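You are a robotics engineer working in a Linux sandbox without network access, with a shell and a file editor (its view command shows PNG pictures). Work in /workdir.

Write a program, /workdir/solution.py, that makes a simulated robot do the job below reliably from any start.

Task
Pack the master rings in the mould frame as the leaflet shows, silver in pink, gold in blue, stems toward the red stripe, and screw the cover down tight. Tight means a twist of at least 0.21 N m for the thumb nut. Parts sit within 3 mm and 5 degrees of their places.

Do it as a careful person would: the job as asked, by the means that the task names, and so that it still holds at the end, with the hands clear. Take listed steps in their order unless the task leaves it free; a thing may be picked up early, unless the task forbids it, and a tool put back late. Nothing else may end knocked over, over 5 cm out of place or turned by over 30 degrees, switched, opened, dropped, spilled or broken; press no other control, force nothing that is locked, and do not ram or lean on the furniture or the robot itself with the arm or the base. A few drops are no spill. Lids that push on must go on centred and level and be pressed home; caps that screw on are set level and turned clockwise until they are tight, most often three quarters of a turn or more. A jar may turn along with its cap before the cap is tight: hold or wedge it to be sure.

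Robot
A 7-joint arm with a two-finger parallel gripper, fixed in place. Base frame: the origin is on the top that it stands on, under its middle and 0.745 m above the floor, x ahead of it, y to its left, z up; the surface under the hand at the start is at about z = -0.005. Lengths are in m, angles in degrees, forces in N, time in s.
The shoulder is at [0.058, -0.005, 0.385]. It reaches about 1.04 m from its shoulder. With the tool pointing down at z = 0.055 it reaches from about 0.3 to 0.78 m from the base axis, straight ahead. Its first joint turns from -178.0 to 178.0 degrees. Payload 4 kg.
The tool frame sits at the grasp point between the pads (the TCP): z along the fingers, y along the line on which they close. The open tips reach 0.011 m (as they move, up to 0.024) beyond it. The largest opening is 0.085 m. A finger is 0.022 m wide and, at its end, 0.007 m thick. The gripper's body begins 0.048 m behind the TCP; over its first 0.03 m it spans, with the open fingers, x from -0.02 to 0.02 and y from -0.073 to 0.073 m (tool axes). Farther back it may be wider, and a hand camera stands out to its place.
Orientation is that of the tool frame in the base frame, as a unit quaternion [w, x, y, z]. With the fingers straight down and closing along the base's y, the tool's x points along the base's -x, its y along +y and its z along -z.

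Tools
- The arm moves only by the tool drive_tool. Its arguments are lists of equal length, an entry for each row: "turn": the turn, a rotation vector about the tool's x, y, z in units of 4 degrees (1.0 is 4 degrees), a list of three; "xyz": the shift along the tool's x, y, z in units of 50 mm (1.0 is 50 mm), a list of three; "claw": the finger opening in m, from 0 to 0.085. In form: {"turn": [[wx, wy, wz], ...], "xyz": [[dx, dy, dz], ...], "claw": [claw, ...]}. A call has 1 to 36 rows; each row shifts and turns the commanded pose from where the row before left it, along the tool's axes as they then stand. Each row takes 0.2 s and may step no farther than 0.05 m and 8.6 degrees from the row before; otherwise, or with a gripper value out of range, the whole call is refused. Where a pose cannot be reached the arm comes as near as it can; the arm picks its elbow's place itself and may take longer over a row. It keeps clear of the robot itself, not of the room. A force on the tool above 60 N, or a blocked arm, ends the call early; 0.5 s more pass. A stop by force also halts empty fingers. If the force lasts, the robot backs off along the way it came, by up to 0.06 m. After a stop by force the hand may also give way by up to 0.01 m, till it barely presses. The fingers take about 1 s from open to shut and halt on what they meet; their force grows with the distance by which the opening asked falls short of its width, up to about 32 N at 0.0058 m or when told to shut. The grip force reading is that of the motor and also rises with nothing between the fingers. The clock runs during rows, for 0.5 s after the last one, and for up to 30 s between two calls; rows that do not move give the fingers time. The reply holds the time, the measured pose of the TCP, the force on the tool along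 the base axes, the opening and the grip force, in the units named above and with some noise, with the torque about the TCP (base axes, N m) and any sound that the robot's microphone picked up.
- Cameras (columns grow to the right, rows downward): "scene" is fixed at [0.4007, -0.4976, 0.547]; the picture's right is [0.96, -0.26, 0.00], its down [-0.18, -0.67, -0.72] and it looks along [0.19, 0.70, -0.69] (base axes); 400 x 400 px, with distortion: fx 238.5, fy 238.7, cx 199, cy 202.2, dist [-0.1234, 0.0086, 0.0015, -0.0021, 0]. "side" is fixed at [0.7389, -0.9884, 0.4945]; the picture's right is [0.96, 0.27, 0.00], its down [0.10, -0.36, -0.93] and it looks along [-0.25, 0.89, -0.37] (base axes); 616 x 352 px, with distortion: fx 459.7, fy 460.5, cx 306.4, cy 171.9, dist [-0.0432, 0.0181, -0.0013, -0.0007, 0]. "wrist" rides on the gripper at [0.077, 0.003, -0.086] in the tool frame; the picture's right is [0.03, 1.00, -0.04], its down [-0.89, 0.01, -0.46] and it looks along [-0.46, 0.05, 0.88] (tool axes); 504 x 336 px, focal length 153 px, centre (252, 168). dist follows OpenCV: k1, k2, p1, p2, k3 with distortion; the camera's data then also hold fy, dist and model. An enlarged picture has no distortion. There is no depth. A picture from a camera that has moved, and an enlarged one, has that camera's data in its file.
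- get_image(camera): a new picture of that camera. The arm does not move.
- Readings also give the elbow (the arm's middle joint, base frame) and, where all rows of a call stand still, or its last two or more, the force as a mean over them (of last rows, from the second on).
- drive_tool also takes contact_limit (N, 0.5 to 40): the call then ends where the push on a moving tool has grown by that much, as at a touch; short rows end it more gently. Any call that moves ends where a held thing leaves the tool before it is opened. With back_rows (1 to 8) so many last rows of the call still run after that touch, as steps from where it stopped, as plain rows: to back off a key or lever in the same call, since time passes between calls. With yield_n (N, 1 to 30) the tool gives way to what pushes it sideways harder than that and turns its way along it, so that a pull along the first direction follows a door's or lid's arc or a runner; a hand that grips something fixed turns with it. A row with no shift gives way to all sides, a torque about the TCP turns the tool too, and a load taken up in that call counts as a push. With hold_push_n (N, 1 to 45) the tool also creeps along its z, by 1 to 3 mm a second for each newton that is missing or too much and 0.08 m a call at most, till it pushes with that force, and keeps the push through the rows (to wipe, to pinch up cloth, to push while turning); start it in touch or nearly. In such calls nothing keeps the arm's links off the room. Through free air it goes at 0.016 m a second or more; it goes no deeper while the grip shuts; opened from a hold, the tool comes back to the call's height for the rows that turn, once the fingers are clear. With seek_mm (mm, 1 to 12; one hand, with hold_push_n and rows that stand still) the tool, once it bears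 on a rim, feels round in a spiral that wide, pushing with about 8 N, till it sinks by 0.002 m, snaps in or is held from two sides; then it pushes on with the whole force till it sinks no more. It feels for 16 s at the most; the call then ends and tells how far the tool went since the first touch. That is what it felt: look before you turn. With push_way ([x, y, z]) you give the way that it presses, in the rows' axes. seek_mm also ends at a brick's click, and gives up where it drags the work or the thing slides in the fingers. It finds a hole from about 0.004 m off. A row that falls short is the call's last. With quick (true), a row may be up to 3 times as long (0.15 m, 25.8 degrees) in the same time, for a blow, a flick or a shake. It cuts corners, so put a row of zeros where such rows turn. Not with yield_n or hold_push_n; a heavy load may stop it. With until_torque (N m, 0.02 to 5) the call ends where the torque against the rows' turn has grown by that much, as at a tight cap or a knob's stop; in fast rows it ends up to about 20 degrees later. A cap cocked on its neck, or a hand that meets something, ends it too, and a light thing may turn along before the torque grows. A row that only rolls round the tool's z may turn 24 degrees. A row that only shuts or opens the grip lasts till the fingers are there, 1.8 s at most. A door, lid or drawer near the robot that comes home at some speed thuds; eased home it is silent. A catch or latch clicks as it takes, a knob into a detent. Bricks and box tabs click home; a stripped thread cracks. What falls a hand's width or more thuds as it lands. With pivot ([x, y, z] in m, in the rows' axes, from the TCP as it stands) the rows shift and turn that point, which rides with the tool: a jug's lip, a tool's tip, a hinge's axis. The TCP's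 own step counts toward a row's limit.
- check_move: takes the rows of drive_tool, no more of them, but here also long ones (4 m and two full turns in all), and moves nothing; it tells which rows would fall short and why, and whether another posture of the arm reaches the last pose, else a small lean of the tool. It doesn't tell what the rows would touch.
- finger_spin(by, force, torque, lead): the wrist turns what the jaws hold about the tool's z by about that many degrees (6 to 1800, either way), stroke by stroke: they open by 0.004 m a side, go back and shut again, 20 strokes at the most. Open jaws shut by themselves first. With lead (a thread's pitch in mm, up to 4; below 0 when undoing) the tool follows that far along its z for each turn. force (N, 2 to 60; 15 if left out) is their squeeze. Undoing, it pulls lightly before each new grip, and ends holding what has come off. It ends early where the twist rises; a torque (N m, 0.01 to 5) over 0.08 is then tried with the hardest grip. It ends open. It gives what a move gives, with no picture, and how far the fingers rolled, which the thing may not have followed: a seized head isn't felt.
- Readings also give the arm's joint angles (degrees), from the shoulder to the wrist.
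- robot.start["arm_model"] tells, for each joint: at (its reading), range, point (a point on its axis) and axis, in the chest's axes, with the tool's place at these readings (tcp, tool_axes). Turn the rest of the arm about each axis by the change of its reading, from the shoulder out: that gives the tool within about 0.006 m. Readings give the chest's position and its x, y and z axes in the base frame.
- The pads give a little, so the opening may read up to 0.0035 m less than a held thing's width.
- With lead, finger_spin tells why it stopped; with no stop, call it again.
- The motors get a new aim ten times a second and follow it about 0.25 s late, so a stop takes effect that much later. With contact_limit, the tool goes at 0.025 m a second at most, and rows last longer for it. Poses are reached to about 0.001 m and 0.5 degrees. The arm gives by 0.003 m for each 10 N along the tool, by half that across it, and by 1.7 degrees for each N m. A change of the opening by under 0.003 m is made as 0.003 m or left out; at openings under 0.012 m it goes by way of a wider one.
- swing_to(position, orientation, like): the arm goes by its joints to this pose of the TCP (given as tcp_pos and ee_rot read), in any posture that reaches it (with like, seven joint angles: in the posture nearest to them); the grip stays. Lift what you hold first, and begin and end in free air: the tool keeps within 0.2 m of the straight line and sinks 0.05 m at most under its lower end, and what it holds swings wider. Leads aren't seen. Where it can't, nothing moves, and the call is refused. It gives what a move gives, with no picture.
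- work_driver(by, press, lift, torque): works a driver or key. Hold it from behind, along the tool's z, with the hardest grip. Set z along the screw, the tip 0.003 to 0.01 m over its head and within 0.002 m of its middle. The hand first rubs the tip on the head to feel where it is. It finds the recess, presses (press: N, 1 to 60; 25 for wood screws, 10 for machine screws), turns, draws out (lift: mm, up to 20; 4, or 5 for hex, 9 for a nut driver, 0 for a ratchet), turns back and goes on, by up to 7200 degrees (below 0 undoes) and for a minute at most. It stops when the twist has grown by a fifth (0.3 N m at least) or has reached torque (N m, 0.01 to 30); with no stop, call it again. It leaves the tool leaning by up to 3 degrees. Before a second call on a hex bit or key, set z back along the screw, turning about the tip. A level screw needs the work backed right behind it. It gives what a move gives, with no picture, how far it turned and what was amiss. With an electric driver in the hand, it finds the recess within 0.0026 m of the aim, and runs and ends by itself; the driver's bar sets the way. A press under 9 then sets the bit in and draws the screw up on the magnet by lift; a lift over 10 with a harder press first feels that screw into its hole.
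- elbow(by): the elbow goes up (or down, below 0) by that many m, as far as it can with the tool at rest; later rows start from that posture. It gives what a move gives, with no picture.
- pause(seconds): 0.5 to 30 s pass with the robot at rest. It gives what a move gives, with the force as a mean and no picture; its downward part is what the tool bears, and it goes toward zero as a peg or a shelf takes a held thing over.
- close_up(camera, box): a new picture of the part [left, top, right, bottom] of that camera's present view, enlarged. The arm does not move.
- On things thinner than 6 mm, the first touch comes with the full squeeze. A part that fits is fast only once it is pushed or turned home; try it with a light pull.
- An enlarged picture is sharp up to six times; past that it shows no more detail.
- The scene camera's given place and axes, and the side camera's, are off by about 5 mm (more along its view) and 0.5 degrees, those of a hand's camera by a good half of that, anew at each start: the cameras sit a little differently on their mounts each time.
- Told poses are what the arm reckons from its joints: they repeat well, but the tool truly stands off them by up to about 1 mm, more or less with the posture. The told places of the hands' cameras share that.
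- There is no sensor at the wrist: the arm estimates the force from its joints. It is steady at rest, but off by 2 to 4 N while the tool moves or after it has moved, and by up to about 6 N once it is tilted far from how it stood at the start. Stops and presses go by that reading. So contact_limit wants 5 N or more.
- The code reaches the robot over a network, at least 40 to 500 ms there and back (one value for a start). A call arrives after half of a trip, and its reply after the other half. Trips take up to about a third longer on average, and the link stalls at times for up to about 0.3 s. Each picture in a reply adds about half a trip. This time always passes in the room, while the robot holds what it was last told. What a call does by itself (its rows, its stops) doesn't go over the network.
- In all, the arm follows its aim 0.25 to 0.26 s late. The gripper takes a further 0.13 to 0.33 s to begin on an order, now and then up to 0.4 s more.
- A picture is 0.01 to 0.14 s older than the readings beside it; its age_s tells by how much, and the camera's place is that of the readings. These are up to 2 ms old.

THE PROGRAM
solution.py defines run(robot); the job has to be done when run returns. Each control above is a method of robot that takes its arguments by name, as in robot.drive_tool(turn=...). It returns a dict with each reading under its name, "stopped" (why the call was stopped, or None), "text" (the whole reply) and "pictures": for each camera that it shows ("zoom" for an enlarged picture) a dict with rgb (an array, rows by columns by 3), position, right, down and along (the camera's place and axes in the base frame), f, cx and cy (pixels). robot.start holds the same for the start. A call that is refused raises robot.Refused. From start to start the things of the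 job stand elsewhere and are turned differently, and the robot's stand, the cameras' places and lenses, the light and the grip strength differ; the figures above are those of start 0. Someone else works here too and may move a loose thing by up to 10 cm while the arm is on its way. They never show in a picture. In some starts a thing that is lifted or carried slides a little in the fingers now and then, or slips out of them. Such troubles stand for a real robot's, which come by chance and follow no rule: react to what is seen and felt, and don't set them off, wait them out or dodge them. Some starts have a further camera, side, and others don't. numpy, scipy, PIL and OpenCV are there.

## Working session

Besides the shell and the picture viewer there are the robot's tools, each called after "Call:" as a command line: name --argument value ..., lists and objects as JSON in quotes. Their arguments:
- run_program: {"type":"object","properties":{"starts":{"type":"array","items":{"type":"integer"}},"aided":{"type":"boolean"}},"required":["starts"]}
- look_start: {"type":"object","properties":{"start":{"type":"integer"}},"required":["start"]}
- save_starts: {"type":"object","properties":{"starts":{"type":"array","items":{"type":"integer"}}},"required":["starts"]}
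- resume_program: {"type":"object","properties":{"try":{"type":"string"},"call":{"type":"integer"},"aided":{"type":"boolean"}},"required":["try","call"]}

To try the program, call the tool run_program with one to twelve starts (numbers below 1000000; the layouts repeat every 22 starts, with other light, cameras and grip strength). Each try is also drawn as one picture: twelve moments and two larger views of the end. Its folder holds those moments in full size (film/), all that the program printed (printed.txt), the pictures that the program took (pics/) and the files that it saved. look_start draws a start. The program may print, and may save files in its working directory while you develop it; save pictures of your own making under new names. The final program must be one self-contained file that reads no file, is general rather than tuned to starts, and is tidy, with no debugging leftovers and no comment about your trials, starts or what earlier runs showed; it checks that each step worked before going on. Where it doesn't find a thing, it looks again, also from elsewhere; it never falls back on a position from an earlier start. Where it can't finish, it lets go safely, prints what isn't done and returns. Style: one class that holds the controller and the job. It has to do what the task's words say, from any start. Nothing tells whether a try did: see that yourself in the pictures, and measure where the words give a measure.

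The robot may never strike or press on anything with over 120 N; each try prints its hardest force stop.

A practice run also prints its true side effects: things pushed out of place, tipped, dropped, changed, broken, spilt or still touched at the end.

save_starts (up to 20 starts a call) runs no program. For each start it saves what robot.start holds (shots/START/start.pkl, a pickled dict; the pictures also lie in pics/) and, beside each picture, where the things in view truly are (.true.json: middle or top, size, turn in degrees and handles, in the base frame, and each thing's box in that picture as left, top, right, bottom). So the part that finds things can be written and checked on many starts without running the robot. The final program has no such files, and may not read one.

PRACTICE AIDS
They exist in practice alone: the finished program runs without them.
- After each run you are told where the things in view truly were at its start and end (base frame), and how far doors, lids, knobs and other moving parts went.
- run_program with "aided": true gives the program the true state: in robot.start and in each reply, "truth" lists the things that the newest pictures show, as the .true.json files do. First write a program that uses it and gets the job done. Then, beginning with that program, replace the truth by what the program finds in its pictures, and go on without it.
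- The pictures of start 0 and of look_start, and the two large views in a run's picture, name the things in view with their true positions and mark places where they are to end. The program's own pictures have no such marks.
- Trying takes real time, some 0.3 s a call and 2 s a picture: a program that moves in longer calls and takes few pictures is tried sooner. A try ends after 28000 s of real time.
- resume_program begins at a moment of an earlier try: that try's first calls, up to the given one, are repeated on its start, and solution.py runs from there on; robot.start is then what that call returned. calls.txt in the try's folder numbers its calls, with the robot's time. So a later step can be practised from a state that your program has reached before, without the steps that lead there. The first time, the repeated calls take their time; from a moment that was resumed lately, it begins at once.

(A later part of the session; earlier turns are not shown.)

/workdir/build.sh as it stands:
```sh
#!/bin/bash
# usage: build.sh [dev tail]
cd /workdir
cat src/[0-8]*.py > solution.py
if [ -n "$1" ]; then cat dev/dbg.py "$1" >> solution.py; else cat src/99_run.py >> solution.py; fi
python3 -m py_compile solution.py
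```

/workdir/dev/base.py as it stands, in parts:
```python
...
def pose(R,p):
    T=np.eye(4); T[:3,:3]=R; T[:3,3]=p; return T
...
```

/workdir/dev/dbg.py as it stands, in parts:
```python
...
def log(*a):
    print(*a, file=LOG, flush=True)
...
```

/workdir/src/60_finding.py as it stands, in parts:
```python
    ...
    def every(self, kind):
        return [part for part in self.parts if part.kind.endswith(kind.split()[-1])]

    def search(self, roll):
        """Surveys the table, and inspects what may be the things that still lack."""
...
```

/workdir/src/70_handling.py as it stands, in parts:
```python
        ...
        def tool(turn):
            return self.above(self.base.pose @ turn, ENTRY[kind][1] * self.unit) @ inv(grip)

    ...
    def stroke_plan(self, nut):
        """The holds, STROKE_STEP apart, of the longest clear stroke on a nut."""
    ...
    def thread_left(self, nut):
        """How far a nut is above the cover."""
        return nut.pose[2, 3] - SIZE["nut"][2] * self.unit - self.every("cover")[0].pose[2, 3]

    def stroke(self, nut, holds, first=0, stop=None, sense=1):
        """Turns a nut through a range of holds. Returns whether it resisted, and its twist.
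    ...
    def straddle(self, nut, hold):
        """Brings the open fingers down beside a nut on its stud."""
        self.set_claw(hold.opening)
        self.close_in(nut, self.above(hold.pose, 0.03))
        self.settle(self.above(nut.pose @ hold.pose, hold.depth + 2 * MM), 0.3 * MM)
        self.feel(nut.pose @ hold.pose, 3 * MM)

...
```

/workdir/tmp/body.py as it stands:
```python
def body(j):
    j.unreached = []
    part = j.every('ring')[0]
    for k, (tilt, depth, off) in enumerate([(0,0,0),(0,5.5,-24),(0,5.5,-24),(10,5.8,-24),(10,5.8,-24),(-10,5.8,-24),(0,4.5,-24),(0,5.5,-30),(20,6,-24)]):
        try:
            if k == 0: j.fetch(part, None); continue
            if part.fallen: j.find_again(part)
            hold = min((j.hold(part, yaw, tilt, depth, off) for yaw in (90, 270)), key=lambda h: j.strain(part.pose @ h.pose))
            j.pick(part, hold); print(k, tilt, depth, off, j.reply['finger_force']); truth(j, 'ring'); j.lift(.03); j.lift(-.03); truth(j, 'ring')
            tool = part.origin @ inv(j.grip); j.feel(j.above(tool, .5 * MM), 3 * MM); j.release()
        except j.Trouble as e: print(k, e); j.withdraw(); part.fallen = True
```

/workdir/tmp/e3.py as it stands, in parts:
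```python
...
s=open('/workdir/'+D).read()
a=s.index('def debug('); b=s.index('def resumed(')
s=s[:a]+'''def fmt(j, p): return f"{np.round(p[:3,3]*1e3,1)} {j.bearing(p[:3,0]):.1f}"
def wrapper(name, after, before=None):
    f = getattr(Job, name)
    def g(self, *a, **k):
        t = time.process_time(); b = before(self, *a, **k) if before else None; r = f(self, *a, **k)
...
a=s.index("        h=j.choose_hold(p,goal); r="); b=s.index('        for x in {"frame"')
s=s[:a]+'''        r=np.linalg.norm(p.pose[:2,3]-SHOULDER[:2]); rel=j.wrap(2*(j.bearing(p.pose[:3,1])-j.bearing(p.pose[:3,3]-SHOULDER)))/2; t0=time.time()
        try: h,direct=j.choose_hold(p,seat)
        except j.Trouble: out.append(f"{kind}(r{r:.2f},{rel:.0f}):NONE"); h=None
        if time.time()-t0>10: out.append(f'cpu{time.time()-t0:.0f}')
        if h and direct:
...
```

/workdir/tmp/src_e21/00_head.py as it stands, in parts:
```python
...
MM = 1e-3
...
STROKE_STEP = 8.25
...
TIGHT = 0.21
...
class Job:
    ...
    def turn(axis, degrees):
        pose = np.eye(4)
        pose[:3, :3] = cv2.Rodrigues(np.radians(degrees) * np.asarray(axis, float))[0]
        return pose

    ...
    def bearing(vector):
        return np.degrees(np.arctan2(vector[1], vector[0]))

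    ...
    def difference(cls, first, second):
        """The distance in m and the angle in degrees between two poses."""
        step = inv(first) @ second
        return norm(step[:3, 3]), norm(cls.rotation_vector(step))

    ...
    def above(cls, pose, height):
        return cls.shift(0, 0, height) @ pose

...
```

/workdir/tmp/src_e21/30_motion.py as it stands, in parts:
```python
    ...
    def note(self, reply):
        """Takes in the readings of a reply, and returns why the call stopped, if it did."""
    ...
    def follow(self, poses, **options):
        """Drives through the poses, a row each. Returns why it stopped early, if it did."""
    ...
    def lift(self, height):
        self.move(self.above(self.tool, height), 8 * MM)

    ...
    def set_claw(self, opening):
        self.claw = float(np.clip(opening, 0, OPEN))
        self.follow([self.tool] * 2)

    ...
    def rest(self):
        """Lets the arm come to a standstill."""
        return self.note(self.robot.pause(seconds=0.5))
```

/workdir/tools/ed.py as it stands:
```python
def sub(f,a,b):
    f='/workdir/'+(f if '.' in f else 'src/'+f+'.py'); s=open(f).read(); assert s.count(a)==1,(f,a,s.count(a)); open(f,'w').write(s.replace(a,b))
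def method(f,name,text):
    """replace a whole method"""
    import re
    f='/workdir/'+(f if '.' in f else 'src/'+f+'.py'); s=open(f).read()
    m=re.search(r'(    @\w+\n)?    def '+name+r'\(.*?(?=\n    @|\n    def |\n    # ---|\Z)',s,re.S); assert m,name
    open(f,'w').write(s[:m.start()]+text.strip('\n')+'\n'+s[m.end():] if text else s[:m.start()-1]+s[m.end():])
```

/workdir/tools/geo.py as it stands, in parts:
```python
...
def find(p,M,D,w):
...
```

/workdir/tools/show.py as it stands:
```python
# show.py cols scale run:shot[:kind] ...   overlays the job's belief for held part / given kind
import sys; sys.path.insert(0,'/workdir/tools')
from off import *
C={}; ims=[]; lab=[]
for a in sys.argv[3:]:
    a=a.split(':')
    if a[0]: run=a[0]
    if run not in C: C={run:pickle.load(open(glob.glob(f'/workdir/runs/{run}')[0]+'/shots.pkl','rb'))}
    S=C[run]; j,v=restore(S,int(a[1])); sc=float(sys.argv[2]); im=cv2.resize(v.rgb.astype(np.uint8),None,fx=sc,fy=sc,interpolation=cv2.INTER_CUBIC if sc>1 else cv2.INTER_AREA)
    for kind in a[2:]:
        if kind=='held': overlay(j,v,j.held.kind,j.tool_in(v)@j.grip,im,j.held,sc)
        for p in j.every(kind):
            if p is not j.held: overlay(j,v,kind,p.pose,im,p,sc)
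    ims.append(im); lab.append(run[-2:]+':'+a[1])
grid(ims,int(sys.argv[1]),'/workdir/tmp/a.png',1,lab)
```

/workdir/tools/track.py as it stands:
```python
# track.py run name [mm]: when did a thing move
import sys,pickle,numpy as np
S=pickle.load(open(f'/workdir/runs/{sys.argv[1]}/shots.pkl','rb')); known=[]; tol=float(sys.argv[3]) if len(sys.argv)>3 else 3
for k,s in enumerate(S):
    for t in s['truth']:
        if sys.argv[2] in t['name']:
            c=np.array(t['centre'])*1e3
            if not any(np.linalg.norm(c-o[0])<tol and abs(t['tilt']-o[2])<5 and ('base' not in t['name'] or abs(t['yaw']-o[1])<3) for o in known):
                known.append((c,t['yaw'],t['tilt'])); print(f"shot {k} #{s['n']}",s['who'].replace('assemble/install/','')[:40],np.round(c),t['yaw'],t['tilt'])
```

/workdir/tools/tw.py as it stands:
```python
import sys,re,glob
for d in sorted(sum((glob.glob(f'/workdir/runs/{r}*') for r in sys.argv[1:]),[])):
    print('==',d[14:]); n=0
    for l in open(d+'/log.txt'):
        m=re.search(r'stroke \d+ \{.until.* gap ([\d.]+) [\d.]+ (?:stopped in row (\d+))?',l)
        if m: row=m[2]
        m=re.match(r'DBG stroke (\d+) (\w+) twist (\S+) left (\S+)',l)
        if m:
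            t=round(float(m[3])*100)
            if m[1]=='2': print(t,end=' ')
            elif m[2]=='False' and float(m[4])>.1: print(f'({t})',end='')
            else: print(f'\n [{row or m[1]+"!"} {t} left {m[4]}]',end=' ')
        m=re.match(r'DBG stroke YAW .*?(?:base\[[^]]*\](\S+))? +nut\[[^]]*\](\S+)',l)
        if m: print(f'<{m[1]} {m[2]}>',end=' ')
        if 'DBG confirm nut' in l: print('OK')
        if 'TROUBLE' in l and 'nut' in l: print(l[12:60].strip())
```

```bash
cd /workdir && python - <<'E'
import glob,re,numpy as np
F={}
for d in sorted(glob.glob('runs/0[4-7]*')):
    try: L=open(d+'/log.txt').read()
    except: continue
    f=[float(x) for x in re.findall(r'tighten/stroke/set_claw .* gap 2[6-9]\.\d (\d\d\.\d)',L)]
    t=[float(x) for x in re.findall(r'DBG stroke 2 \w+ twist (\S+)',L)]
    if f: F[d.split('start')[1]]=round(np.median(f))
    if f and t and d[5:8]>='068': print(d[5:],round(np.median(f),1),len(t),'mean',round(np.mean(t),2),'p85',round(np.percentile(t,85),2),'sd',round(np.std(t),2))
print(sorted(F.items(),key=lambda x:x[1]))
E
cat dev/t_nuts.py; cat tools/resume.py; python tools/tw.py 068 | cut -c1-900 | head -12; cat shots/*/pics/000_scene.true.json 2>/dev/null| python -c "
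import sys,re; s=sys.stdin.read(); i=s.find('thumb nut'); print(re.sub(r'\s+',' ',s[i-20:i+600]))"
```

```text
068_start91 38.8 12 mean 0.29 p85 0.49 sd 0.2
068_start93 38.7 12 mean 0.29 p85 0.43 sd 0.13
068_start96 26.8 24 mean 0.11 p85 0.28 sd 0.13
069_start106 32.8 12 mean 0.24 p85 0.37 sd 0.12
069_start110 25.7 48 mean 0.17 p85 0.29 sd 0.1
070_start111 43.9 12 mean 0.3 p85 0.41 sd 0.15
070_start112 21.8 72 mean 0.13 p85 0.22 sd 0.09
070_start113 44.8 12 mean 0.42 p85 0.57 sd 0.14
070_start114 20.8 120 mean 0.12 p85 0.22 sd 0.09
070_start115 27.8 12 mean 0.21 p85 0.31 sd 0.12
070_start116 30.8 12 mean 0.28 p85 0.38 sd 0.09
[('89', 20), ('114', 21), ('72', 22), ('112', 22), ('85', 23), ('102', 25), ('110', 26), ('90', 27), ('96', 27), ('115', 28), ('116', 31), ('106', 33), ('66', 35), ('71', 35), ('100', 35), ('98', 35), ('73', 36), ('92', 36), ('97', 36), ('91', 39), ('93', 39), ('101', 40), ('81', 43), ('111', 44), ('113', 45)]
def yaws(j):
    r = j.robot.get_image(camera='wrist')
    return ' '.join(f"{t['name'][-4:]}{np.round(np.array(t['centre'])*1e3).astype(int)}{t['yaw']:.0f}" for t in r.get('truth') or [] if 'base' in t['name'] or 'nut' in t['name'] and norm(t['centre'][:2] - j.tool[:2, 3]) < .03)
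wrapper('stroke', lambda j, r, nut, holds, first=0, stop=None, sense=1: 'YAW ' + (yaws(j) if j.thread_left(nut) < .002 and first in (0, 5) else ''))
def run(robot):
    spy = Spy(robot); j = spy.job = Job(spy); j.steps = [s for s in j.steps if s[0] in ('frame', 'cover', 'nut')]
    guarded(spy, j, Job.run)
# usage: resume.py try call body.py   (body.py defines body(j))
import sys,pickle,zlib,base64,os,subprocess,re,numpy as np
t,n,body=sys.argv[1],int(sys.argv[2]),sys.argv[3]; d='/workdir/runs/'+t
if os.path.exists(d+'/states.pkl'):
    P=pickle.load(open(d+'/states.pkl','rb')); start,H,state=P['start'],P['heights'],P['states'][n]
else:
    S=pickle.load(open(d+'/shots.pkl','rb')); start,H=S[0]['start'],S[0]['heights']
    k=max(int(m[2]) for m in re.finditer(r'#(\d+) shot (\d+)',open(d+'/log.txt').read()) if int(m[1])<=n); state=S[k]['state']
start=dict(start); w=dict(start['pictures']['wrist']); w['rgb']=np.zeros_like(w['rgb']); start['pictures']={'wrist':w}
blob=base64.b64encode(zlib.compress(pickle.dumps(dict(start=start,heights=H,state=state,n=n)))).decode()
open('/workdir/tmp/tail.py','w').write(open(body).read()+f"\nBLOB = '{blob}'\ndef run(robot):\n    guarded(*resumed(robot, BLOB), body)\n")
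subprocess.run(['/workdir/build.sh','tmp/tail.py'])
== 068_start91
(1)(10)(-2)(2)(11)(4)(15)(2)(-1)<-127 -94> (-2)<-127 100> (1)<-127 -61> 
 [9 -21 left 0.24] <-127 -72> 33 <-127 -73> 43 47 38 36 20 <-127 -86> OK
(9)(1)(6)(7)(21)<-127 -157> (3)<-127 -60> 
 [32 -27 left 0.00] <-127 52> 13 <-127 52> 52 23 54 5 -14 <-127 48> OK
== 068_start93
(-1)(-2)(8)(-4)(2)(0)(-1)(0)(4)<-156 -139> (-4)<-157 61> 
 [33! 29 left 0.00] <-157 -79> 34 <-157 -86> 26 4 42 12 31 <-157 -89> OK
(4)(1)(-9)(2)(0)(-1)(3)(1)(-11)<-157 38> (23)<-157 150> 
 [3 -10 left 0.46] <-157 142> 44 <-157 140> 36 24 16 50 33 <-157 139> OK
== 068_start96
(5)(-7)(4)(10)(14)(6)(-4)<-17 172> (7)<-17 -91> 
9, 258]}, {"name": "thumb nut", "centre": [0.531, -0.06, 0.002], "size": [0.027, 0.027, 0.014], "yaw": 24.0, "tilt": 0, "foot_top_z": [-0.005, 0.009], "box": [197, 227, 206, 236]}, {"name": "thumb nut", "centre": [0.715, -0.237, 0.002], "size": [0.027, 0.027, 0.014], "yaw": 33.0, "tilt": 0, "foot_top_z": [-0.005, 0.009], "box": [281, 261, 292, 273]}, {"name": "leaflet", "centre": [0.648, 0.156, 0.13], "size": [0.428, 0.196, 0.27], "yaw": -44.0, "tilt": 0, "foot_top_z": [-0.005, 0.265], "box": [154, 96, 297, 221]}, {"name": "ring rest", "centre": [0.5, 0.06, 0.008], "size": [0.115, 0.037, 0.026], "yaw": -91.0, "ti
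```

```bash
cd /workdir && cat > tmp/b.py <<'E'
def yaws(j):
    r = j.robot.get_image(camera='wrist')
    return ' '.join(f"{t['name'][-4:]}{np.round(np.array(t['centre'])*1e3).astype(int)}{t['yaw']:.0f}" for t in r.get('truth') or [] if 'base' in t['name'] or 'nut' in t['name'] and norm(t['centre'][:2] - j.tool[:2, 3]) < .03)
def body(j):
    nut = min(j.every('nut'), key=lambda n: norm(n.pose[:3,3]-j.tool[:3,3]))
    holds = j.stroke_plan(nut); top = j.tool[2,3]
    P = [nut.pose @ h.pose for h in holds]; P = [j.above(p, top - p[2,3]) for p in P]
    op = holds[0].width + 8*MM; j.claw = op
    def goto(k):
        n = np.argmin([j.difference(j.tool, p)[1] for p in P])
        j.follow(P[n:k:-2] + [P[k-1], P[k], P[k]], quick=True)
    print('start', yaws(j))
    for closed in (0, 1, 1):
        goto(14); j.set_claw(0 if closed else op); out = []
        for i in range(36):
            j.follow([j.tool @ j.turn(Z, 2)]); out.append(f"{j.bearing(j.tool[:3,0]):.0f}:{j.reply['moment'][2]*100:.0f}" + (f"/{j.gap*1e3-27:.1f}" if closed else ''))
        for i in range(3):
            j.rest(); out.append(f"r{j.reply['moment'][2]*100:.0f}")
        j.set_claw(op); print(closed, *out, 'open', j.reply['moment'][2], yaws(j))
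    for name, step, kw in (('slow', 3, {}), ('slow', 3, {}), ('normal', 8, {}), ('normal', 8, {}), ('normal', 8, {})):
        goto(8); j.set_claw(0); j.follow([j.tool @ j.turn(Z, step*(i+1)) for i in range(96//step)], **kw); j.set_claw(op); print(name, yaws(j))
    for tq in (0.21, 0.26, 0.4):
        goto(14); r = j.robot.finger_spin(by=120, force=60, torque=tq, lead=1.25); j.note(r)
        print('spin', tq, r['stopped'], [l for l in r['text'].splitlines() if not any(l.startswith(k) for k in r)], yaws(j))
    for name, step, kw in (('fast', 16, {'quick': True}), ('fast', 16, {'quick': True}), ('faster', 24, {'quick': True}), ('faster', 24, {'quick': True})):
        goto(8); j.set_claw(0); j.follow([j.tool @ j.turn(Z, step*(i+1)) for i in range(96//step)], **kw); j.set_claw(op); print(name, yaws(j))
E
python tools/resume.py 070_start114 1005 tmp/b.py
```

```text
(no output)
```

Call:
resume_program --try "070_start114" --call 1005 --aided true

```text
start 114: the program ran to its end; ended at 1890 s after 184 calls; force stops 0; side effects: none; picture: runs/071_start114/film.png
truly, at the start (base frame, m): mould clamp base middle [0.55, -0.106, 0.024], turned -49.0 degrees; double mould frame middle [0.294, -0.008, 0.006], turned 6.0 degrees; cover plate middle [0.729, -0.334, 0.01], turned 67.0 degrees; guide pin middle [0.751, -0.142, 0.02], turned -136.0 degrees; rubber bed middle [0.314, 0.258, 0.003], turned 112.0 degrees; master ring middle [0.571, 0.03, 0.019], turned -45.0 degrees; rubber pad middle [0.354, 0.165, 0.012], turned -75.0 degrees; guide pin middle [0.784, -0.16, 0.02], turned -65.0 degrees; rubber bed middle [0.401, -0.163, 0.003], turned -170.0 degrees; master ring middle [0.533, 0.063, 0.019], turned -23.0 degrees; rubber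 pad middle [0.945, -0.243, 0.012], turned -66.0 degrees; thumb nut middle [0.749, -0.096, 0.004], turned -47.0 degrees; thumb nut middle [0.567, -0.296, 0.004], turned -93.0 degrees; wooden block middle [0.354, 0.165, 0.003], turned -75.0 degrees; ring rest middle [0.559, 0.056, 0.009], turned -38.0 degrees; leaflet middle [0.735, 0.137, 0.14], turned -42.0 degrees
truly, at the end (base frame, m): mould clamp base middle [0.55, -0.106, 0.024], turned -49.0 degrees; double mould frame middle [0.55, -0.106, 0.019], turned -48.0 degrees; cover plate middle [0.55, -0.107, 0.041], turned 131.0 degrees; guide pin middle [0.577, -0.083, 0.022], turned -109.0 degrees; rubber bed middle [0.53, -0.083, 0.016], turned -48.0 degrees; master ring middle [0.528, -0.084, 0.018], turned -49.0 degrees; rubber pad middle [0.53, -0.083, 0.025], turned -48.0 degrees; guide pin middle [0.523, -0.13, 0.022], turned -79.0 degrees; rubber bed middle [0.57, -0.128, 0.016], turned -48.0 degrees; master ring middle [0.569, -0.13, 0.018], turned 132.0 degrees; rubber pad middle [0.571, -0.129, 0.025], turned -48.0 degrees; thumb nut middle [0.749, -0.096, 0.004], turned -47.0 degrees; thumb nut middle [0.599, -0.161, 0.04], turned -87.0 degrees; pin block middle [0.804, -0.172, 0.005], turned -29.0 degrees; ring rest middle [0.56, 0.056, 0.009], turned -38.0 degrees; leaflet middle [0.735, 0.137, 0.14], turned -42.0 degrees
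start base[ 550 -106   24]-49  nut[ 599 -161   40]-81
0 -2:-13 -4:-11 -6:-7 -8:-10 -10:-9 -12:-9 -14:-7 -16:-6 -18:-4 -20:-9 -22:-6 -24:-5 -26:-4 -28:-11 -30:-13 -32:-17 -34:-19 -36:-19 -38:-14 -40:-20 -42:-15 -44:-5 -46:-5 -48:-8 -50:-13 -52:-12 -54:-10 -56:-10 -58:-6 -60:-10 -62:-6 -64:-9 -66:-8 -68:-15 -70:-12 -72:-11 r-11 r-12 r-11 open -0.11 base[ 550 -106   24]-49  nut[ 599 -161   40]-81
1 -2:5/1.0 -4:9/1.4 -6:8/1.4 -8:-2/1.4 -10:-2/1.0 -12:0/1.0 -14:-5/1.0 -16:-5/1.0 -19:-15/0.6 -20:-8/0.6 -22:1/0.2 -24:-1/0.6 -26:3/0.6 -28:-5/1.0 -30:4/1.0 -32:4/1.0 -34:4/1.4 -36:13/1.4 -38:12/1.4 -40:7/1.4 -42:2/1.0 -44:-2/1.0 -46:-2/1.0 -48:-3/0.6 -50:-3/0.6 -52:6/0.2 -54:11/0.6 -56:18/0.6 -58:15/1.0 -60:12/1.0 -62:12/1.0 -64:5/1.0 -66:6/1.4 -68:6/1.4 -70:3/1.4 -72:-1/1.0 r-8 r-12 r-15 open -0.12 base[ 550 -106   24]-49  nut[ 599 -161   40]-83
1 -2:22/1.0 -4:18/1.0 -6:12/1.4 -8:10/1.4 -10:-1/1.4 -12:2/1.0 -14:0/1.0 -16:-4/1.0 -18:-5/1.0 -20:-11/0.6 -22:-1/0.6 -24:8/0.2 -26:15/0.6 -28:23/0.6 -30:15/1.0 -31:10/1.0 -34:14/1.0 -36:11/1.4 -37:8/1.4 -40:2/1.4 -42:3/1.4 -44:6/1.0 -46:-2/1.0 -48:-5/1.0 -50:-19/0.6 -52:-19/0.6 -54:-6/0.2 -56:6/0.6 -58:9/0.6 -60:-2/1.0 -61:-2/1.0 -64:-8/1.0 -66:-1/1.0 -68:6/1.4 -70:2/1.4 -72:-1/1.4 r-1 r-11 r-12 open -0.11 base[ 550 -106   24]-49  nut[ 599 -161   40]-85
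slow base[ 550 -106   24]-49  nut[ 599 -161   40]-85
slow base[ 550 -106   24]-49  nut[ 599 -161   40]-86
normal base[ 550 -106   24]-49  nut[ 599 -161   40]-86
normal base[ 550 -106   24]-49  nut[ 599 -161   40]-86
normal base[ 550 -106   24]-49  nut[ 599 -161   40]-86
spin 0.21 None [] base[ 550 -106   24]-49  nut[ 599 -161   40]-86
spin 0.26 the twist at the wrist rose to the torque asked for [] base[ 550 -106   24]-49  nut[ 599 -161   40]-87
spin 0.4 None [] base[ 550 -106   24]-49  nut[ 599 -161   40]-87
fast base[ 550 -106   24]-49  nut[ 599 -161   40]-87
fast base[ 550 -106   24]-49  nut[ 599 -161   40]-87
faster base[ 550 -106   24]-49  nut[ 599 -161   40]-87
faster base[ 550 -106   24]-49  nut[ 599 -161   40]-87
real 469 cpu 3 MB 212
```

```bash
cd /workdir && cat > tmp/b.py <<'E'
def yaws(j):
    r = j.robot.get_image(camera='wrist')
    return [t['yaw'] for t in r.get('truth') or [] if 'nut' in t['name'] and norm(t['centre'][:2] - j.tool[:2, 3]) < .03][0]
def body(j):
    nut = min(j.every('nut'), key=lambda n: norm(n.pose[:3,3]-j.tool[:3,3]))
    holds = j.stroke_plan(nut); top = j.tool[2,3]
    P = [nut.pose @ h.pose for h in holds]; P = [j.above(p, top - p[2,3]) for p in P]
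    op = holds[0].width + 8*MM; j.claw = op
    def goto(k):
        n = np.argmin([j.difference(j.tool, p)[1] for p in P])
        j.follow(P[n:k:-2] + [P[k-1], P[k], P[k]], quick=True)
    print('start', yaws(j))
    for k in (26, 20, 14, 23):
        goto(k); j.set_claw(0); out = []; T = j.tool.copy()
        j.follow([T @ j.turn(Z, -8*(i+1)) for i in range(6)]); print('back', yaws(j))
        for i in range(34):
            j.follow([T @ j.turn(Z, -48 + 2*(i+1))]); m = j.reply['moment'][2]
            out.append(f"{yaws(j):.0f}:{m*100:.0f}")
        j.set_claw(op); print(*out, 'open', j.reply['moment'][2])
E
python tools/resume.py 070_start114 1005 tmp/b.py
```

```text
(no output)
```

Call:
resume_program --try "070_start114" --call 1005 --aided true

```text
start 114: the program ran to its end; ended at 1814 s after 293 calls; force stops 0; side effects: none; picture: runs/072_start114/film.png
truly, at the start (base frame, m): mould clamp base middle [0.55, -0.106, 0.024], turned -49.0 degrees; double mould frame middle [0.294, -0.008, 0.006], turned 6.0 degrees; cover plate middle [0.729, -0.334, 0.01], turned 67.0 degrees; guide pin middle [0.751, -0.142, 0.02], turned -136.0 degrees; rubber bed middle [0.314, 0.258, 0.003], turned 112.0 degrees; master ring middle [0.571, 0.03, 0.019], turned -45.0 degrees; rubber pad middle [0.354, 0.165, 0.012], turned -75.0 degrees; guide pin middle [0.784, -0.16, 0.02], turned -65.0 degrees; rubber bed middle [0.401, -0.163, 0.003], turned -170.0 degrees; master ring middle [0.533, 0.063, 0.019], turned -23.0 degrees; rubber pad middle [0.945, -0.243, 0.012], turned -66.0 degrees; thumb nut middle [0.749, -0.096, 0.004], turned -47.0 degrees; thumb nut middle [0.567, -0.296, 0.004], turned -93.0 degrees; wooden block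 middle [0.354, 0.165, 0.003], turned -75.0 degrees; ring rest middle [0.559, 0.056, 0.009], turned -38.0 degrees; leaflet middle [0.735, 0.137, 0.14], turned -42.0 degrees
truly, at the end (base frame, m): mould clamp base middle [0.549, -0.106, 0.024], turned -49.0 degrees; double mould frame middle [0.549, -0.106, 0.019], turned -49.0 degrees; cover plate middle [0.549, -0.107, 0.041], turned 131.0 degrees; guide pin middle [0.576, -0.083, 0.022], turned -109.0 degrees; guide pin middle [0.522, -0.13, 0.022], turned -79.0 degrees; thumb nut middle [0.749, -0.096, 0.004], turned -47.0 degrees; thumb nut middle [0.597, -0.161, 0.04], turned -76.0 degrees; pin block middle [0.804, -0.172, 0.005], turned -29.0 degrees; ring rest middle [0.56, 0.056, 0.009], turned -38.0 degrees; leaflet middle [0.735, 0.137, 0.14], turned -42.0 degrees; wooden block middle [0.945, -0.243, 0.003], turned -67.0 degrees; mould carton middle [0.995, -0.082, 0.032], turned -75.0 degrees; wooden block middle [0.354, 0.164, 0.003], turned -75.0 degrees
start -81.0
back -52.0
-54:-18 -56:-17 -58:-13 -60:-11 -62:-9 -64:-6 -66:2 -67:4 -69:2 -70:7 -71:7 -73:9 -74:9 -75:7 -76:1 -76:4 -76:0 -76:-4 -76:-5 -76:-5 -76:-2 -76:-1 -76:-6 -76:-9 -76:-10 -76:-20 -76:-14 -76:-4 -76:5 -77:4 -77:-1 -77:2 -77:10 -77:10 open -0.1
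back -33.0
-34:-9 -37:-7 -38:-10 -40:-18 -42:-18 -44:-17 -46:-12 -48:-12 -50:-14 -52:-10 -54:-10 -56:-14 -58:-9 -60:-6 -62:0 -64:-3 -66:-1 -67:2 -69:2 -70:3 -71:-2 -71:-3 -72:-8 -72:-8 -72:-3 -72:2 -72:-7 -72:-10 -72:-13 -72:-13 -72:-17 -73:-25 -73:-25 -73:-7 open -0.1
back -42.0
-45:-13 -47:-8 -48:-6 -50:-4 -53:-5 -55:-5 -56:-8 -58:-4 -61:-9 -63:-7 -64:-1 -66:1 -68:0 -69:0 -71:1 -73:6 -74:6 -75:9 -77:15 -77:13 -77:11 -77:8 -77:9 -77:8 -77:2 -77:-1 -77:-7 -77:-12 -77:-10 -77:-11 -77:-9 -77:-3 -77:6 -77:11 open -0.11
back -29.0
-30:-7 -32:-12 -34:-14 -36:-15 -38:-13 -40:-9 -41:-11 -43:-11 -45:-7 -47:-5 -50:-8 -51:-5 -54:-7 -55:-6 -57:-14 -59:-16 -61:-15 -63:-12 -65:-6 -66:-16 -68:-6 -69:-5 -72:1 -73:1 -75:6 -76:4 -76:-2 -76:0 -76:-3 -76:1 -76:-2 -76:3 -76:4 -76:-5 open -0.1
real 623 cpu 3 MB 255
```

```bash
cd /workdir && export OMP_NUM_THREADS=1 && python - <<'E'
import sys; sys.path.insert(0,'tools')
from ed import *
method('70_handling','tighten','''
    def tighten(self, nut):
        """Screws a nut down, and tells whether it then holds the twist that is asked.

        The twist peaks once for each flat that slips through the fingers, so it is read in
        several holds. The narrower the margin, the more rounds of turning and reading it gets.
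        """
        holds, rounds, twist = self.stroke_plan(nut), [], 0.0
        self.straddle(nut, holds[0])
        for _ in range(8 + int(3000 / STROKE_STEP / (len(holds) - 1))):
            if self.stroke(nut, holds)[0] or self.thread_left(nut) < 0.1 * MM:
                rounds.append([self.stroke(nut, holds, first, first + 2)[1] for first in range(6)])
                twist = np.mean(rounds[-3:], axis=0).max()
                if twist > TIGHT * (1 + 1 / len(rounds)):
                    break
        self.lift(0.035)
        return twist > TIGHT
''')
E
for s in 114 116; do echo == $s; python tools/track.py 070_start$s 'master ring' | tail -12; done; sed -n '735,900p' runs/070_start114/log.txt | grep DBG | grep -v 'DBG sight' | cut -c1-150 | head -32
```

```text
== 114
shot 136 #544 confirm/sight/look [529. -84.  18.] -49.0 0
shot 139 #573 place/check_grip/look [533.  63.  55.] -22.0 0
shot 140 #578 place/close_in/sight/look [619. -47. 142.] -50.0 1
shot 141 #580 place/close_in/sight/look [ 571. -129.   40.] -50.0 1
shot 143 #612 confirm/sight/look [589. -80. 105.] -13.0 32
shot 144 #621 find_again/inspect/sight/look [611.  12.   0.] -41.0 180
shot 153 #674 fetch/pick/close_in/sight/look [352.   7.   0.] -45.0 180
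shot 155 #698 place/check_grip/look [351.   8.  35.] -46.0 180
shot 156 #704 place/close_in/sight/look [ 470. -181.  146.] 132.0 179
shot 157 #706 place/close_in/sight/look [ 568. -131.   38.] 133.0 179
shot 159 #713 place/check_grip/look [ 568. -130.   31.] 132.0 178
shot 160 #727 confirm/sight/look [ 569. -130.   18.] 132.0 180
== 116
shot 0 #9 assemble/take_stock/search/survey/sweep/ [ 647. -213.   19.] 153.0 0
shot 139 #577 place/check_grip/look [ 590. -184.   54.] 153.0 0
shot 140 #587 find_again/inspect/sight/look [347. -90.  29.] -6.0 168
shot 148 #637 fetch/pick/close_in/sight/look [302. 332.   0.] 60.0 180
shot 150 #658 place/check_grip/look [302. 332.  35.] 60.0 180
shot 151 #664 place/close_in/sight/look [ 398. -120.  140.] 28.0 177
shot 152 #666 place/close_in/sight/look [417. -87.  39.] 29.0 178
shot 154 #685 confirm/sight/look [416. -88.  18.] 29.0 180
shot 157 #711 place/check_grip/look [ 648. -213.   54.] 153.0 0
shot 158 #717 place/close_in/sight/look [371. -65. 141.] -152.0 2
shot 159 #719 place/close_in/sight/look [ 363. -116.   40.] -151.0 2
shot 161 #741 confirm/sight/look [ 363. -116.   18.] -152.0 0
DBG place ring done cpu 1.4
DBG probe 0.72 cpu 0.1
DBG TROUBLE the ring does not sit in its place run/run/assemble/install/confirm
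DBG measure base [ 550.  -106.6   10.8] -48.5 True TRUE [-0.4  0.4 -0.3] yaw -0.5 tilt 0/0 cpu 0.0
DBG find_again base True [ 550.  -106.6   10.8] -48.5 cpu 3.3
DBG measure ring [601.5   1.    3.4] 137.8 True TRUE [ 0.3 -1.2 -0.5] yaw -178.8 tilt 180/0 cpu 0.0
DBG find_again ring True [601.5   1.    3.4] 137.8 cpu 1.4
DBG choose_hold ring yaw 135 tilt 0 direct False side (135, 7) cpu 3.2
DBG measure ring [602.4   1.    2.5] 138.9 True TRUE [ 0.8 -0.6  0.3] yaw -179.9 tilt 180/0 cpu 0.0
DBG close_in ring [602.6   1.2   2.5] 138.9 TRUE [ 0.8 -0.3  0.3] yaw -179.9 tilt 180/0 cpu 0.2
DBG choose_hold ring yaw 90 tilt 0 direct True side (90, 0) cpu 0.1
DBG measure ring [341.4  -2.1   2.1] 134.9 True TRUE [-1.  -0.6  0.8] yaw -179.9 tilt 180/0 cpu 0.0
DBG close_in ring [341.5  -2.    2.1] 134.8 TRUE [-1.1 -0.4  0.8] yaw -179.8 tilt 180/0 cpu 0.3
DBG probe 0.89 cpu 0.1
DBG check_grip ring d [ 0.  -0.3  0. ] [0.  2.  0.5] TRUE [-0.7  0.6 -0. ] yaw 179.4 tilt 180/2 cpu 0.0
DBG measure frame [ 549.9 -105.5   28.5] -48.1 True TRUE [-0.3  0.4 -0.7] yaw 0.1 tilt 0/0 cpu 0.0
DBG close_in frame [ 550.3 -105.1   28.5] -48.1 TRUE [-0.3 -0.2 -0.7] yaw 0.1 tilt 0/0 cpu 0.3
DBG check_grip ring d [-0.1 -0.   0.8] [-0.   3.4 -0.4] TRUE [-1.3  0.7 -0.5] yaw -179.8 tilt 179/4 cpu 0.0
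DBG check_grip ring d [-0.1  0.   0. ] [-0.1  2.6 -0.3] TRUE [-0.7  0.1 -0.4] yaw 179.3 tilt 178/3 cpu 0.0
```

```bash
cd /workdir && export OMP_NUM_THREADS=1 && awk '/^#580 /,/^#613 /' runs/070_start114/log.txt | sed 's/assemble.install.//; s/ q \[[^]]*\]//; s/ M \[[^]]*\]//' | cut -c1-170; python tools/show.py 3 1 070_start114:141 :142 :143
```

```text
#580 shot 141 place/close_in/sight/look
DBG sight frame None r0.015 [ 550.4 -106.5   28.5] -48.4 [ 1. nan  1.  1.] cpu 0.0
DBG measure frame [ 550.8 -106.3   28.5] -48.5 True TRUE [-0.1  0.4 -0.7] yaw 0.5 tilt 0/0 cpu 0.0
DBG close_in frame [ 550.4 -106.5   28.5] -48.4 TRUE [ 0.   0.7 -0.7] yaw 0.4 tilt 0/0 cpu 0.3
#581 shot 142 place/check_grip/look
DBG check_grip ring d [ 0.1 -0.1  0. ] [ 0.  -1.7  0.2] TRUE [-2.2  0.1 -1. ] yaw -1.5 tilt 1/2 cpu 0.6
#582 t897.8 place/settle 4  [ 579.2 -121.2   48.7] F [-0.8, 0.4, 0.6] gap 21.1 21.2 
#583 t899.2 place/settle 4  [ 579.7 -121.9   49.4] F [-1.1, 0.1, 1.3] gap 21.1 21.5 
#584 t900.7 place/settle 4  [ 579.3 -121.4   49.6] F [-1.1, -0.3, 1.3] gap 21.1 20.8 
#585 t902.1 place/settle 4  [ 580.  -121.4   49.7] F [-0.4, 1.0, 0.7] gap 21.1 21.0 
#586 t903.5 place/settle 4  [ 580.7 -121.2   49.5] F [-0.5, -0.7, 1.0] gap 21.1 21.3 
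#587 t905.0 place/settle 4  [ 579.5 -122.4   49.5] F [-1.2, 0.0, 0.4] gap 21.1 20.7 
#588 t906.4 place/settle 4  [ 579.5 -121.1   49.4] F [0.0, 0.5, 1.5] gap 21.1 20.5 
#589 t907.9 place/settle 4  [ 579.9 -121.8   49.2] F [-0.6, 0.5, 0.6] gap 21.1 20.6 
#590 t909.3 place/settle 4  [ 579.5 -121.5   49.1] F [1.0, 0.9, -0.3] gap 21.1 20.8 
#591 t910.7 place/feel 7 {'contact_limit': 7} [ 579.4 -122.    47.6] F [0.5, 0.5, 0.9] gap 21.1 21.0 stopped in row 4: the force on the tool changed by as much as was ask
#592 t912.4 place/release/set_claw 2  [ 580.  -121.6   47.6] F [0.0, 0.1, 1.2] gap 21.1 2.0 
#593 t914.1 place/release/lift 5  [ 579.8 -121.9   83.4] F [-1.3, 1.0, 0.1] gap 21.1 2.6 
DBG place ring done cpu 1.4
#594 t914.9 confirm/probe/travel/try_travel 1  [ 576.4 -123.7   86.1] F [0.0, 0.4, 0.8] gap 21.1 2.5 
#595 t916.4 confirm/probe/set_claw 2  [ 576.2 -124.1   85.8] F [-0.8, 0.5, 1.0] gap 21.1 19.9 
#596 t918.2 confirm/probe/feel 6 {'contact_limit': 12} [ 575.8 -125.1   56.8] F [-1.0, -0.7, 2.8] gap 21.1 19.7 
#597 t921.4 confirm/probe/feel 23 {'contact_limit': 6} [ 576.1 -124.5   49.9] F [-0.8, 0.9, 1.2] gap 21.1 20.3 stopped in row 12: the force on the tool changed by as much
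#598 t922.5 confirm/probe/rest 0 {'seconds': 0.5} [ 576.1 -124.5   49.9] F [-0.8, 1.0, 1.1] gap 21.1 19.7 
#599 t923.3 confirm/probe/lift 1  [ 575.1 -124.4   54. ] F [0.1, 0.2, 1.7] gap 21.1 19.2 
#600 t925.9 confirm/probe/feel 21 {'contact_limit': 6} [ 575.6 -124.6   49.7] F [0.3, 1.3, 1.0] gap 21.1 19.6 stopped in row 9: the force on the tool changed by as much a
#601 t927.0 confirm/probe/rest 0 {'seconds': 0.5} [ 575.7 -124.6   49.7] F [0.4, 1.2, 1.0] gap 21.1 19.8 
#602 t944.3 confirm/probe 3 {'hold_push_n': 12, 'seek_mm': 5} [ 578.1 -121.1   46.5] F [-4.5, -5.1, 10.1] gap 21.1 19.1 
#603 t945.1 confirm/probe/lift 1  [ 578.6 -120.7   46.6] F [1.4, -4.1, 1.9] gap 21.1 20.1 
#604 t946.6 confirm/probe/feel 14 {'contact_limit': 6} [ 578.7 -120.6   46.6] F [0.5, -0.8, 0.8] gap 21.1 20.1 stopped in row 4: the force on the tool changed by as much 
#605 t947.7 confirm/probe/rest 0 {'seconds': 0.5} [ 578.6 -120.7   46.6] F [0.5, -0.6, 0.8] gap 21.1 19.8 
#606 t949.6 confirm/probe/lift 6  [ 578.6 -120.1   86.3] F [0.7, -0.3, 1.0] gap 21.1 19.9 
DBG probe 0.72 cpu 0.1
#607 t952.1 confirm/face/try_travel 2  [ 578.2 -119.7   98.6] F [-0.6, -1.2, 0.3] gap 21.1 19.9 
#608 t954.3 confirm/face/try_travel/swing 0  [588.7 -90.4  94. ] F [2.1, -0.5, 1.8] gap 21.1 19.2 
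#609 t956.5 confirm/face/try_travel/swing 0  [583.8 -66.1 121.8] F [0.8, 1.1, 2.6] gap 21.1 19.5 
#610 t957.6 confirm/face/try_travel/swing/rest 0 {'seconds': 0.5} [583.8 -66.  121.7] F [1.0, 1.1, 2.6] gap 21.1 19.9 
#611 t958.6 confirm/face/try_travel 2  [582.6 -65.9 121.6] F [0.0, 1.4, 2.3] gap 21.1 19.8 
#612 shot 143 confirm/sight/look
DBG sight frame None r0.015 [ 550.2 -105.7   28.5] -48.0 [ 1. nan  1.  1.] cpu 0.0
DBG TROUBLE the ring does not sit in its place run/run/confirm
#613 t960.1 withdraw/set_claw 2  [582.7 -66.  121.7] F [1.6, 1.3, 2.2] gap 25.6 0.1 
```

View /workdir/tmp/a.png

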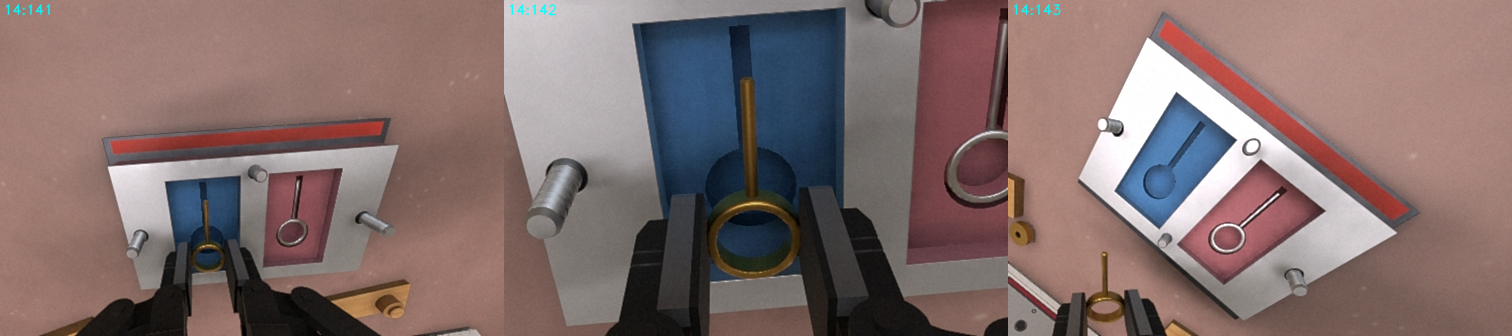

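```bash
cd /workdir && python - <<'E'
import glob,re,numpy as np,collections
R=collections.defaultdict(list)
for d in sorted(glob.glob('runs/06*')+glob.glob('runs/070*')):
    try: L=open(d+'/log.txt').read().splitlines()
    except: continue
    for i,l in enumerate(L):
        if 'place/release/set_claw' in l and i+2<len(L):
            g=lambda l:[float(x) for x in re.search(r'gap ([\d.]+) ([\d.]+)',l).groups()]
            k=L[i+2].split()[2]
            try: a,b,c=g(L[i-1]),g(l),g(L[i+1])
            except: continue
            R[k].append((round(b[0]-a[0],1),b[1],round(c[0]-a[0],1),c[1],a[1],d[5:]))
for k,v in R.items():
    print(k,len(v),'dgap',np.percentile([x[0] for x in v],[0,5,25,50,75,100]),'force max',max(x[1] for x in v))
    if k=='ring': print(*sorted(v)[:14],sep='\n')
E
```

```text
pin 52 dgap [4.2 4.3 4.5 4.8 5.  5.4] force max 0.2
frame 28 dgap [4.2 4.3 4.4 4.7 4.8 5.1] force max 0.2
bed 44 dgap [ 5.3    5.6    6.     8.5    8.975 11.1  ] force max 0.3
ring 47 dgap [0.   0.43 1.6  1.8  2.1  2.5 ] force max 2.5
(0.0, 2.0, 0.0, 2.6, 21.0, '070_start114')
(0.0, 2.5, 2.8, 0.1, 26.5, '063_start96')
(0.4, 0.1, 0.4, 0.1, 34.4, '060_start98')
(0.5, 0.1, 1.8, 0.1, 19.2, '060_start89')
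(0.8, 0.0, 0.8, 0.0, 26.2, '069_start110')
(1.0, 0.1, 1.7, 0.0, 32.6, '069_start106')
(1.2, 0.0, 1.6, 0.1, 23.8, '063_start102')
(1.2, 0.0, 1.6, 0.1, 24.9, '063_start102')
(1.2, 0.0, 2.5, 0.1, 36.0, '063_start92')
(1.5, 0.1, 2.2, 0.1, 23.3, '066_start104')
(1.5, 0.1, 2.2, 0.1, 23.5, '066_start104')
(1.6, 0.1, 1.6, 0.0, 36.6, '069_start94')
(1.6, 0.1, 2.0, 0.0, 43.5, '070_start111')
(1.6, 0.1, 2.0, 0.1, 39.6, '060_start101')
pad 46 dgap [4.4 4.6 4.8 4.8 4.9 5.3] force max 0.2
cover 24 dgap [4.1 4.1 4.2 4.5 4.9 5.7] force max 0.1
nut 46 dgap [3.9   3.9   4.125 4.45  4.9   5.2  ] force max 0.2
```

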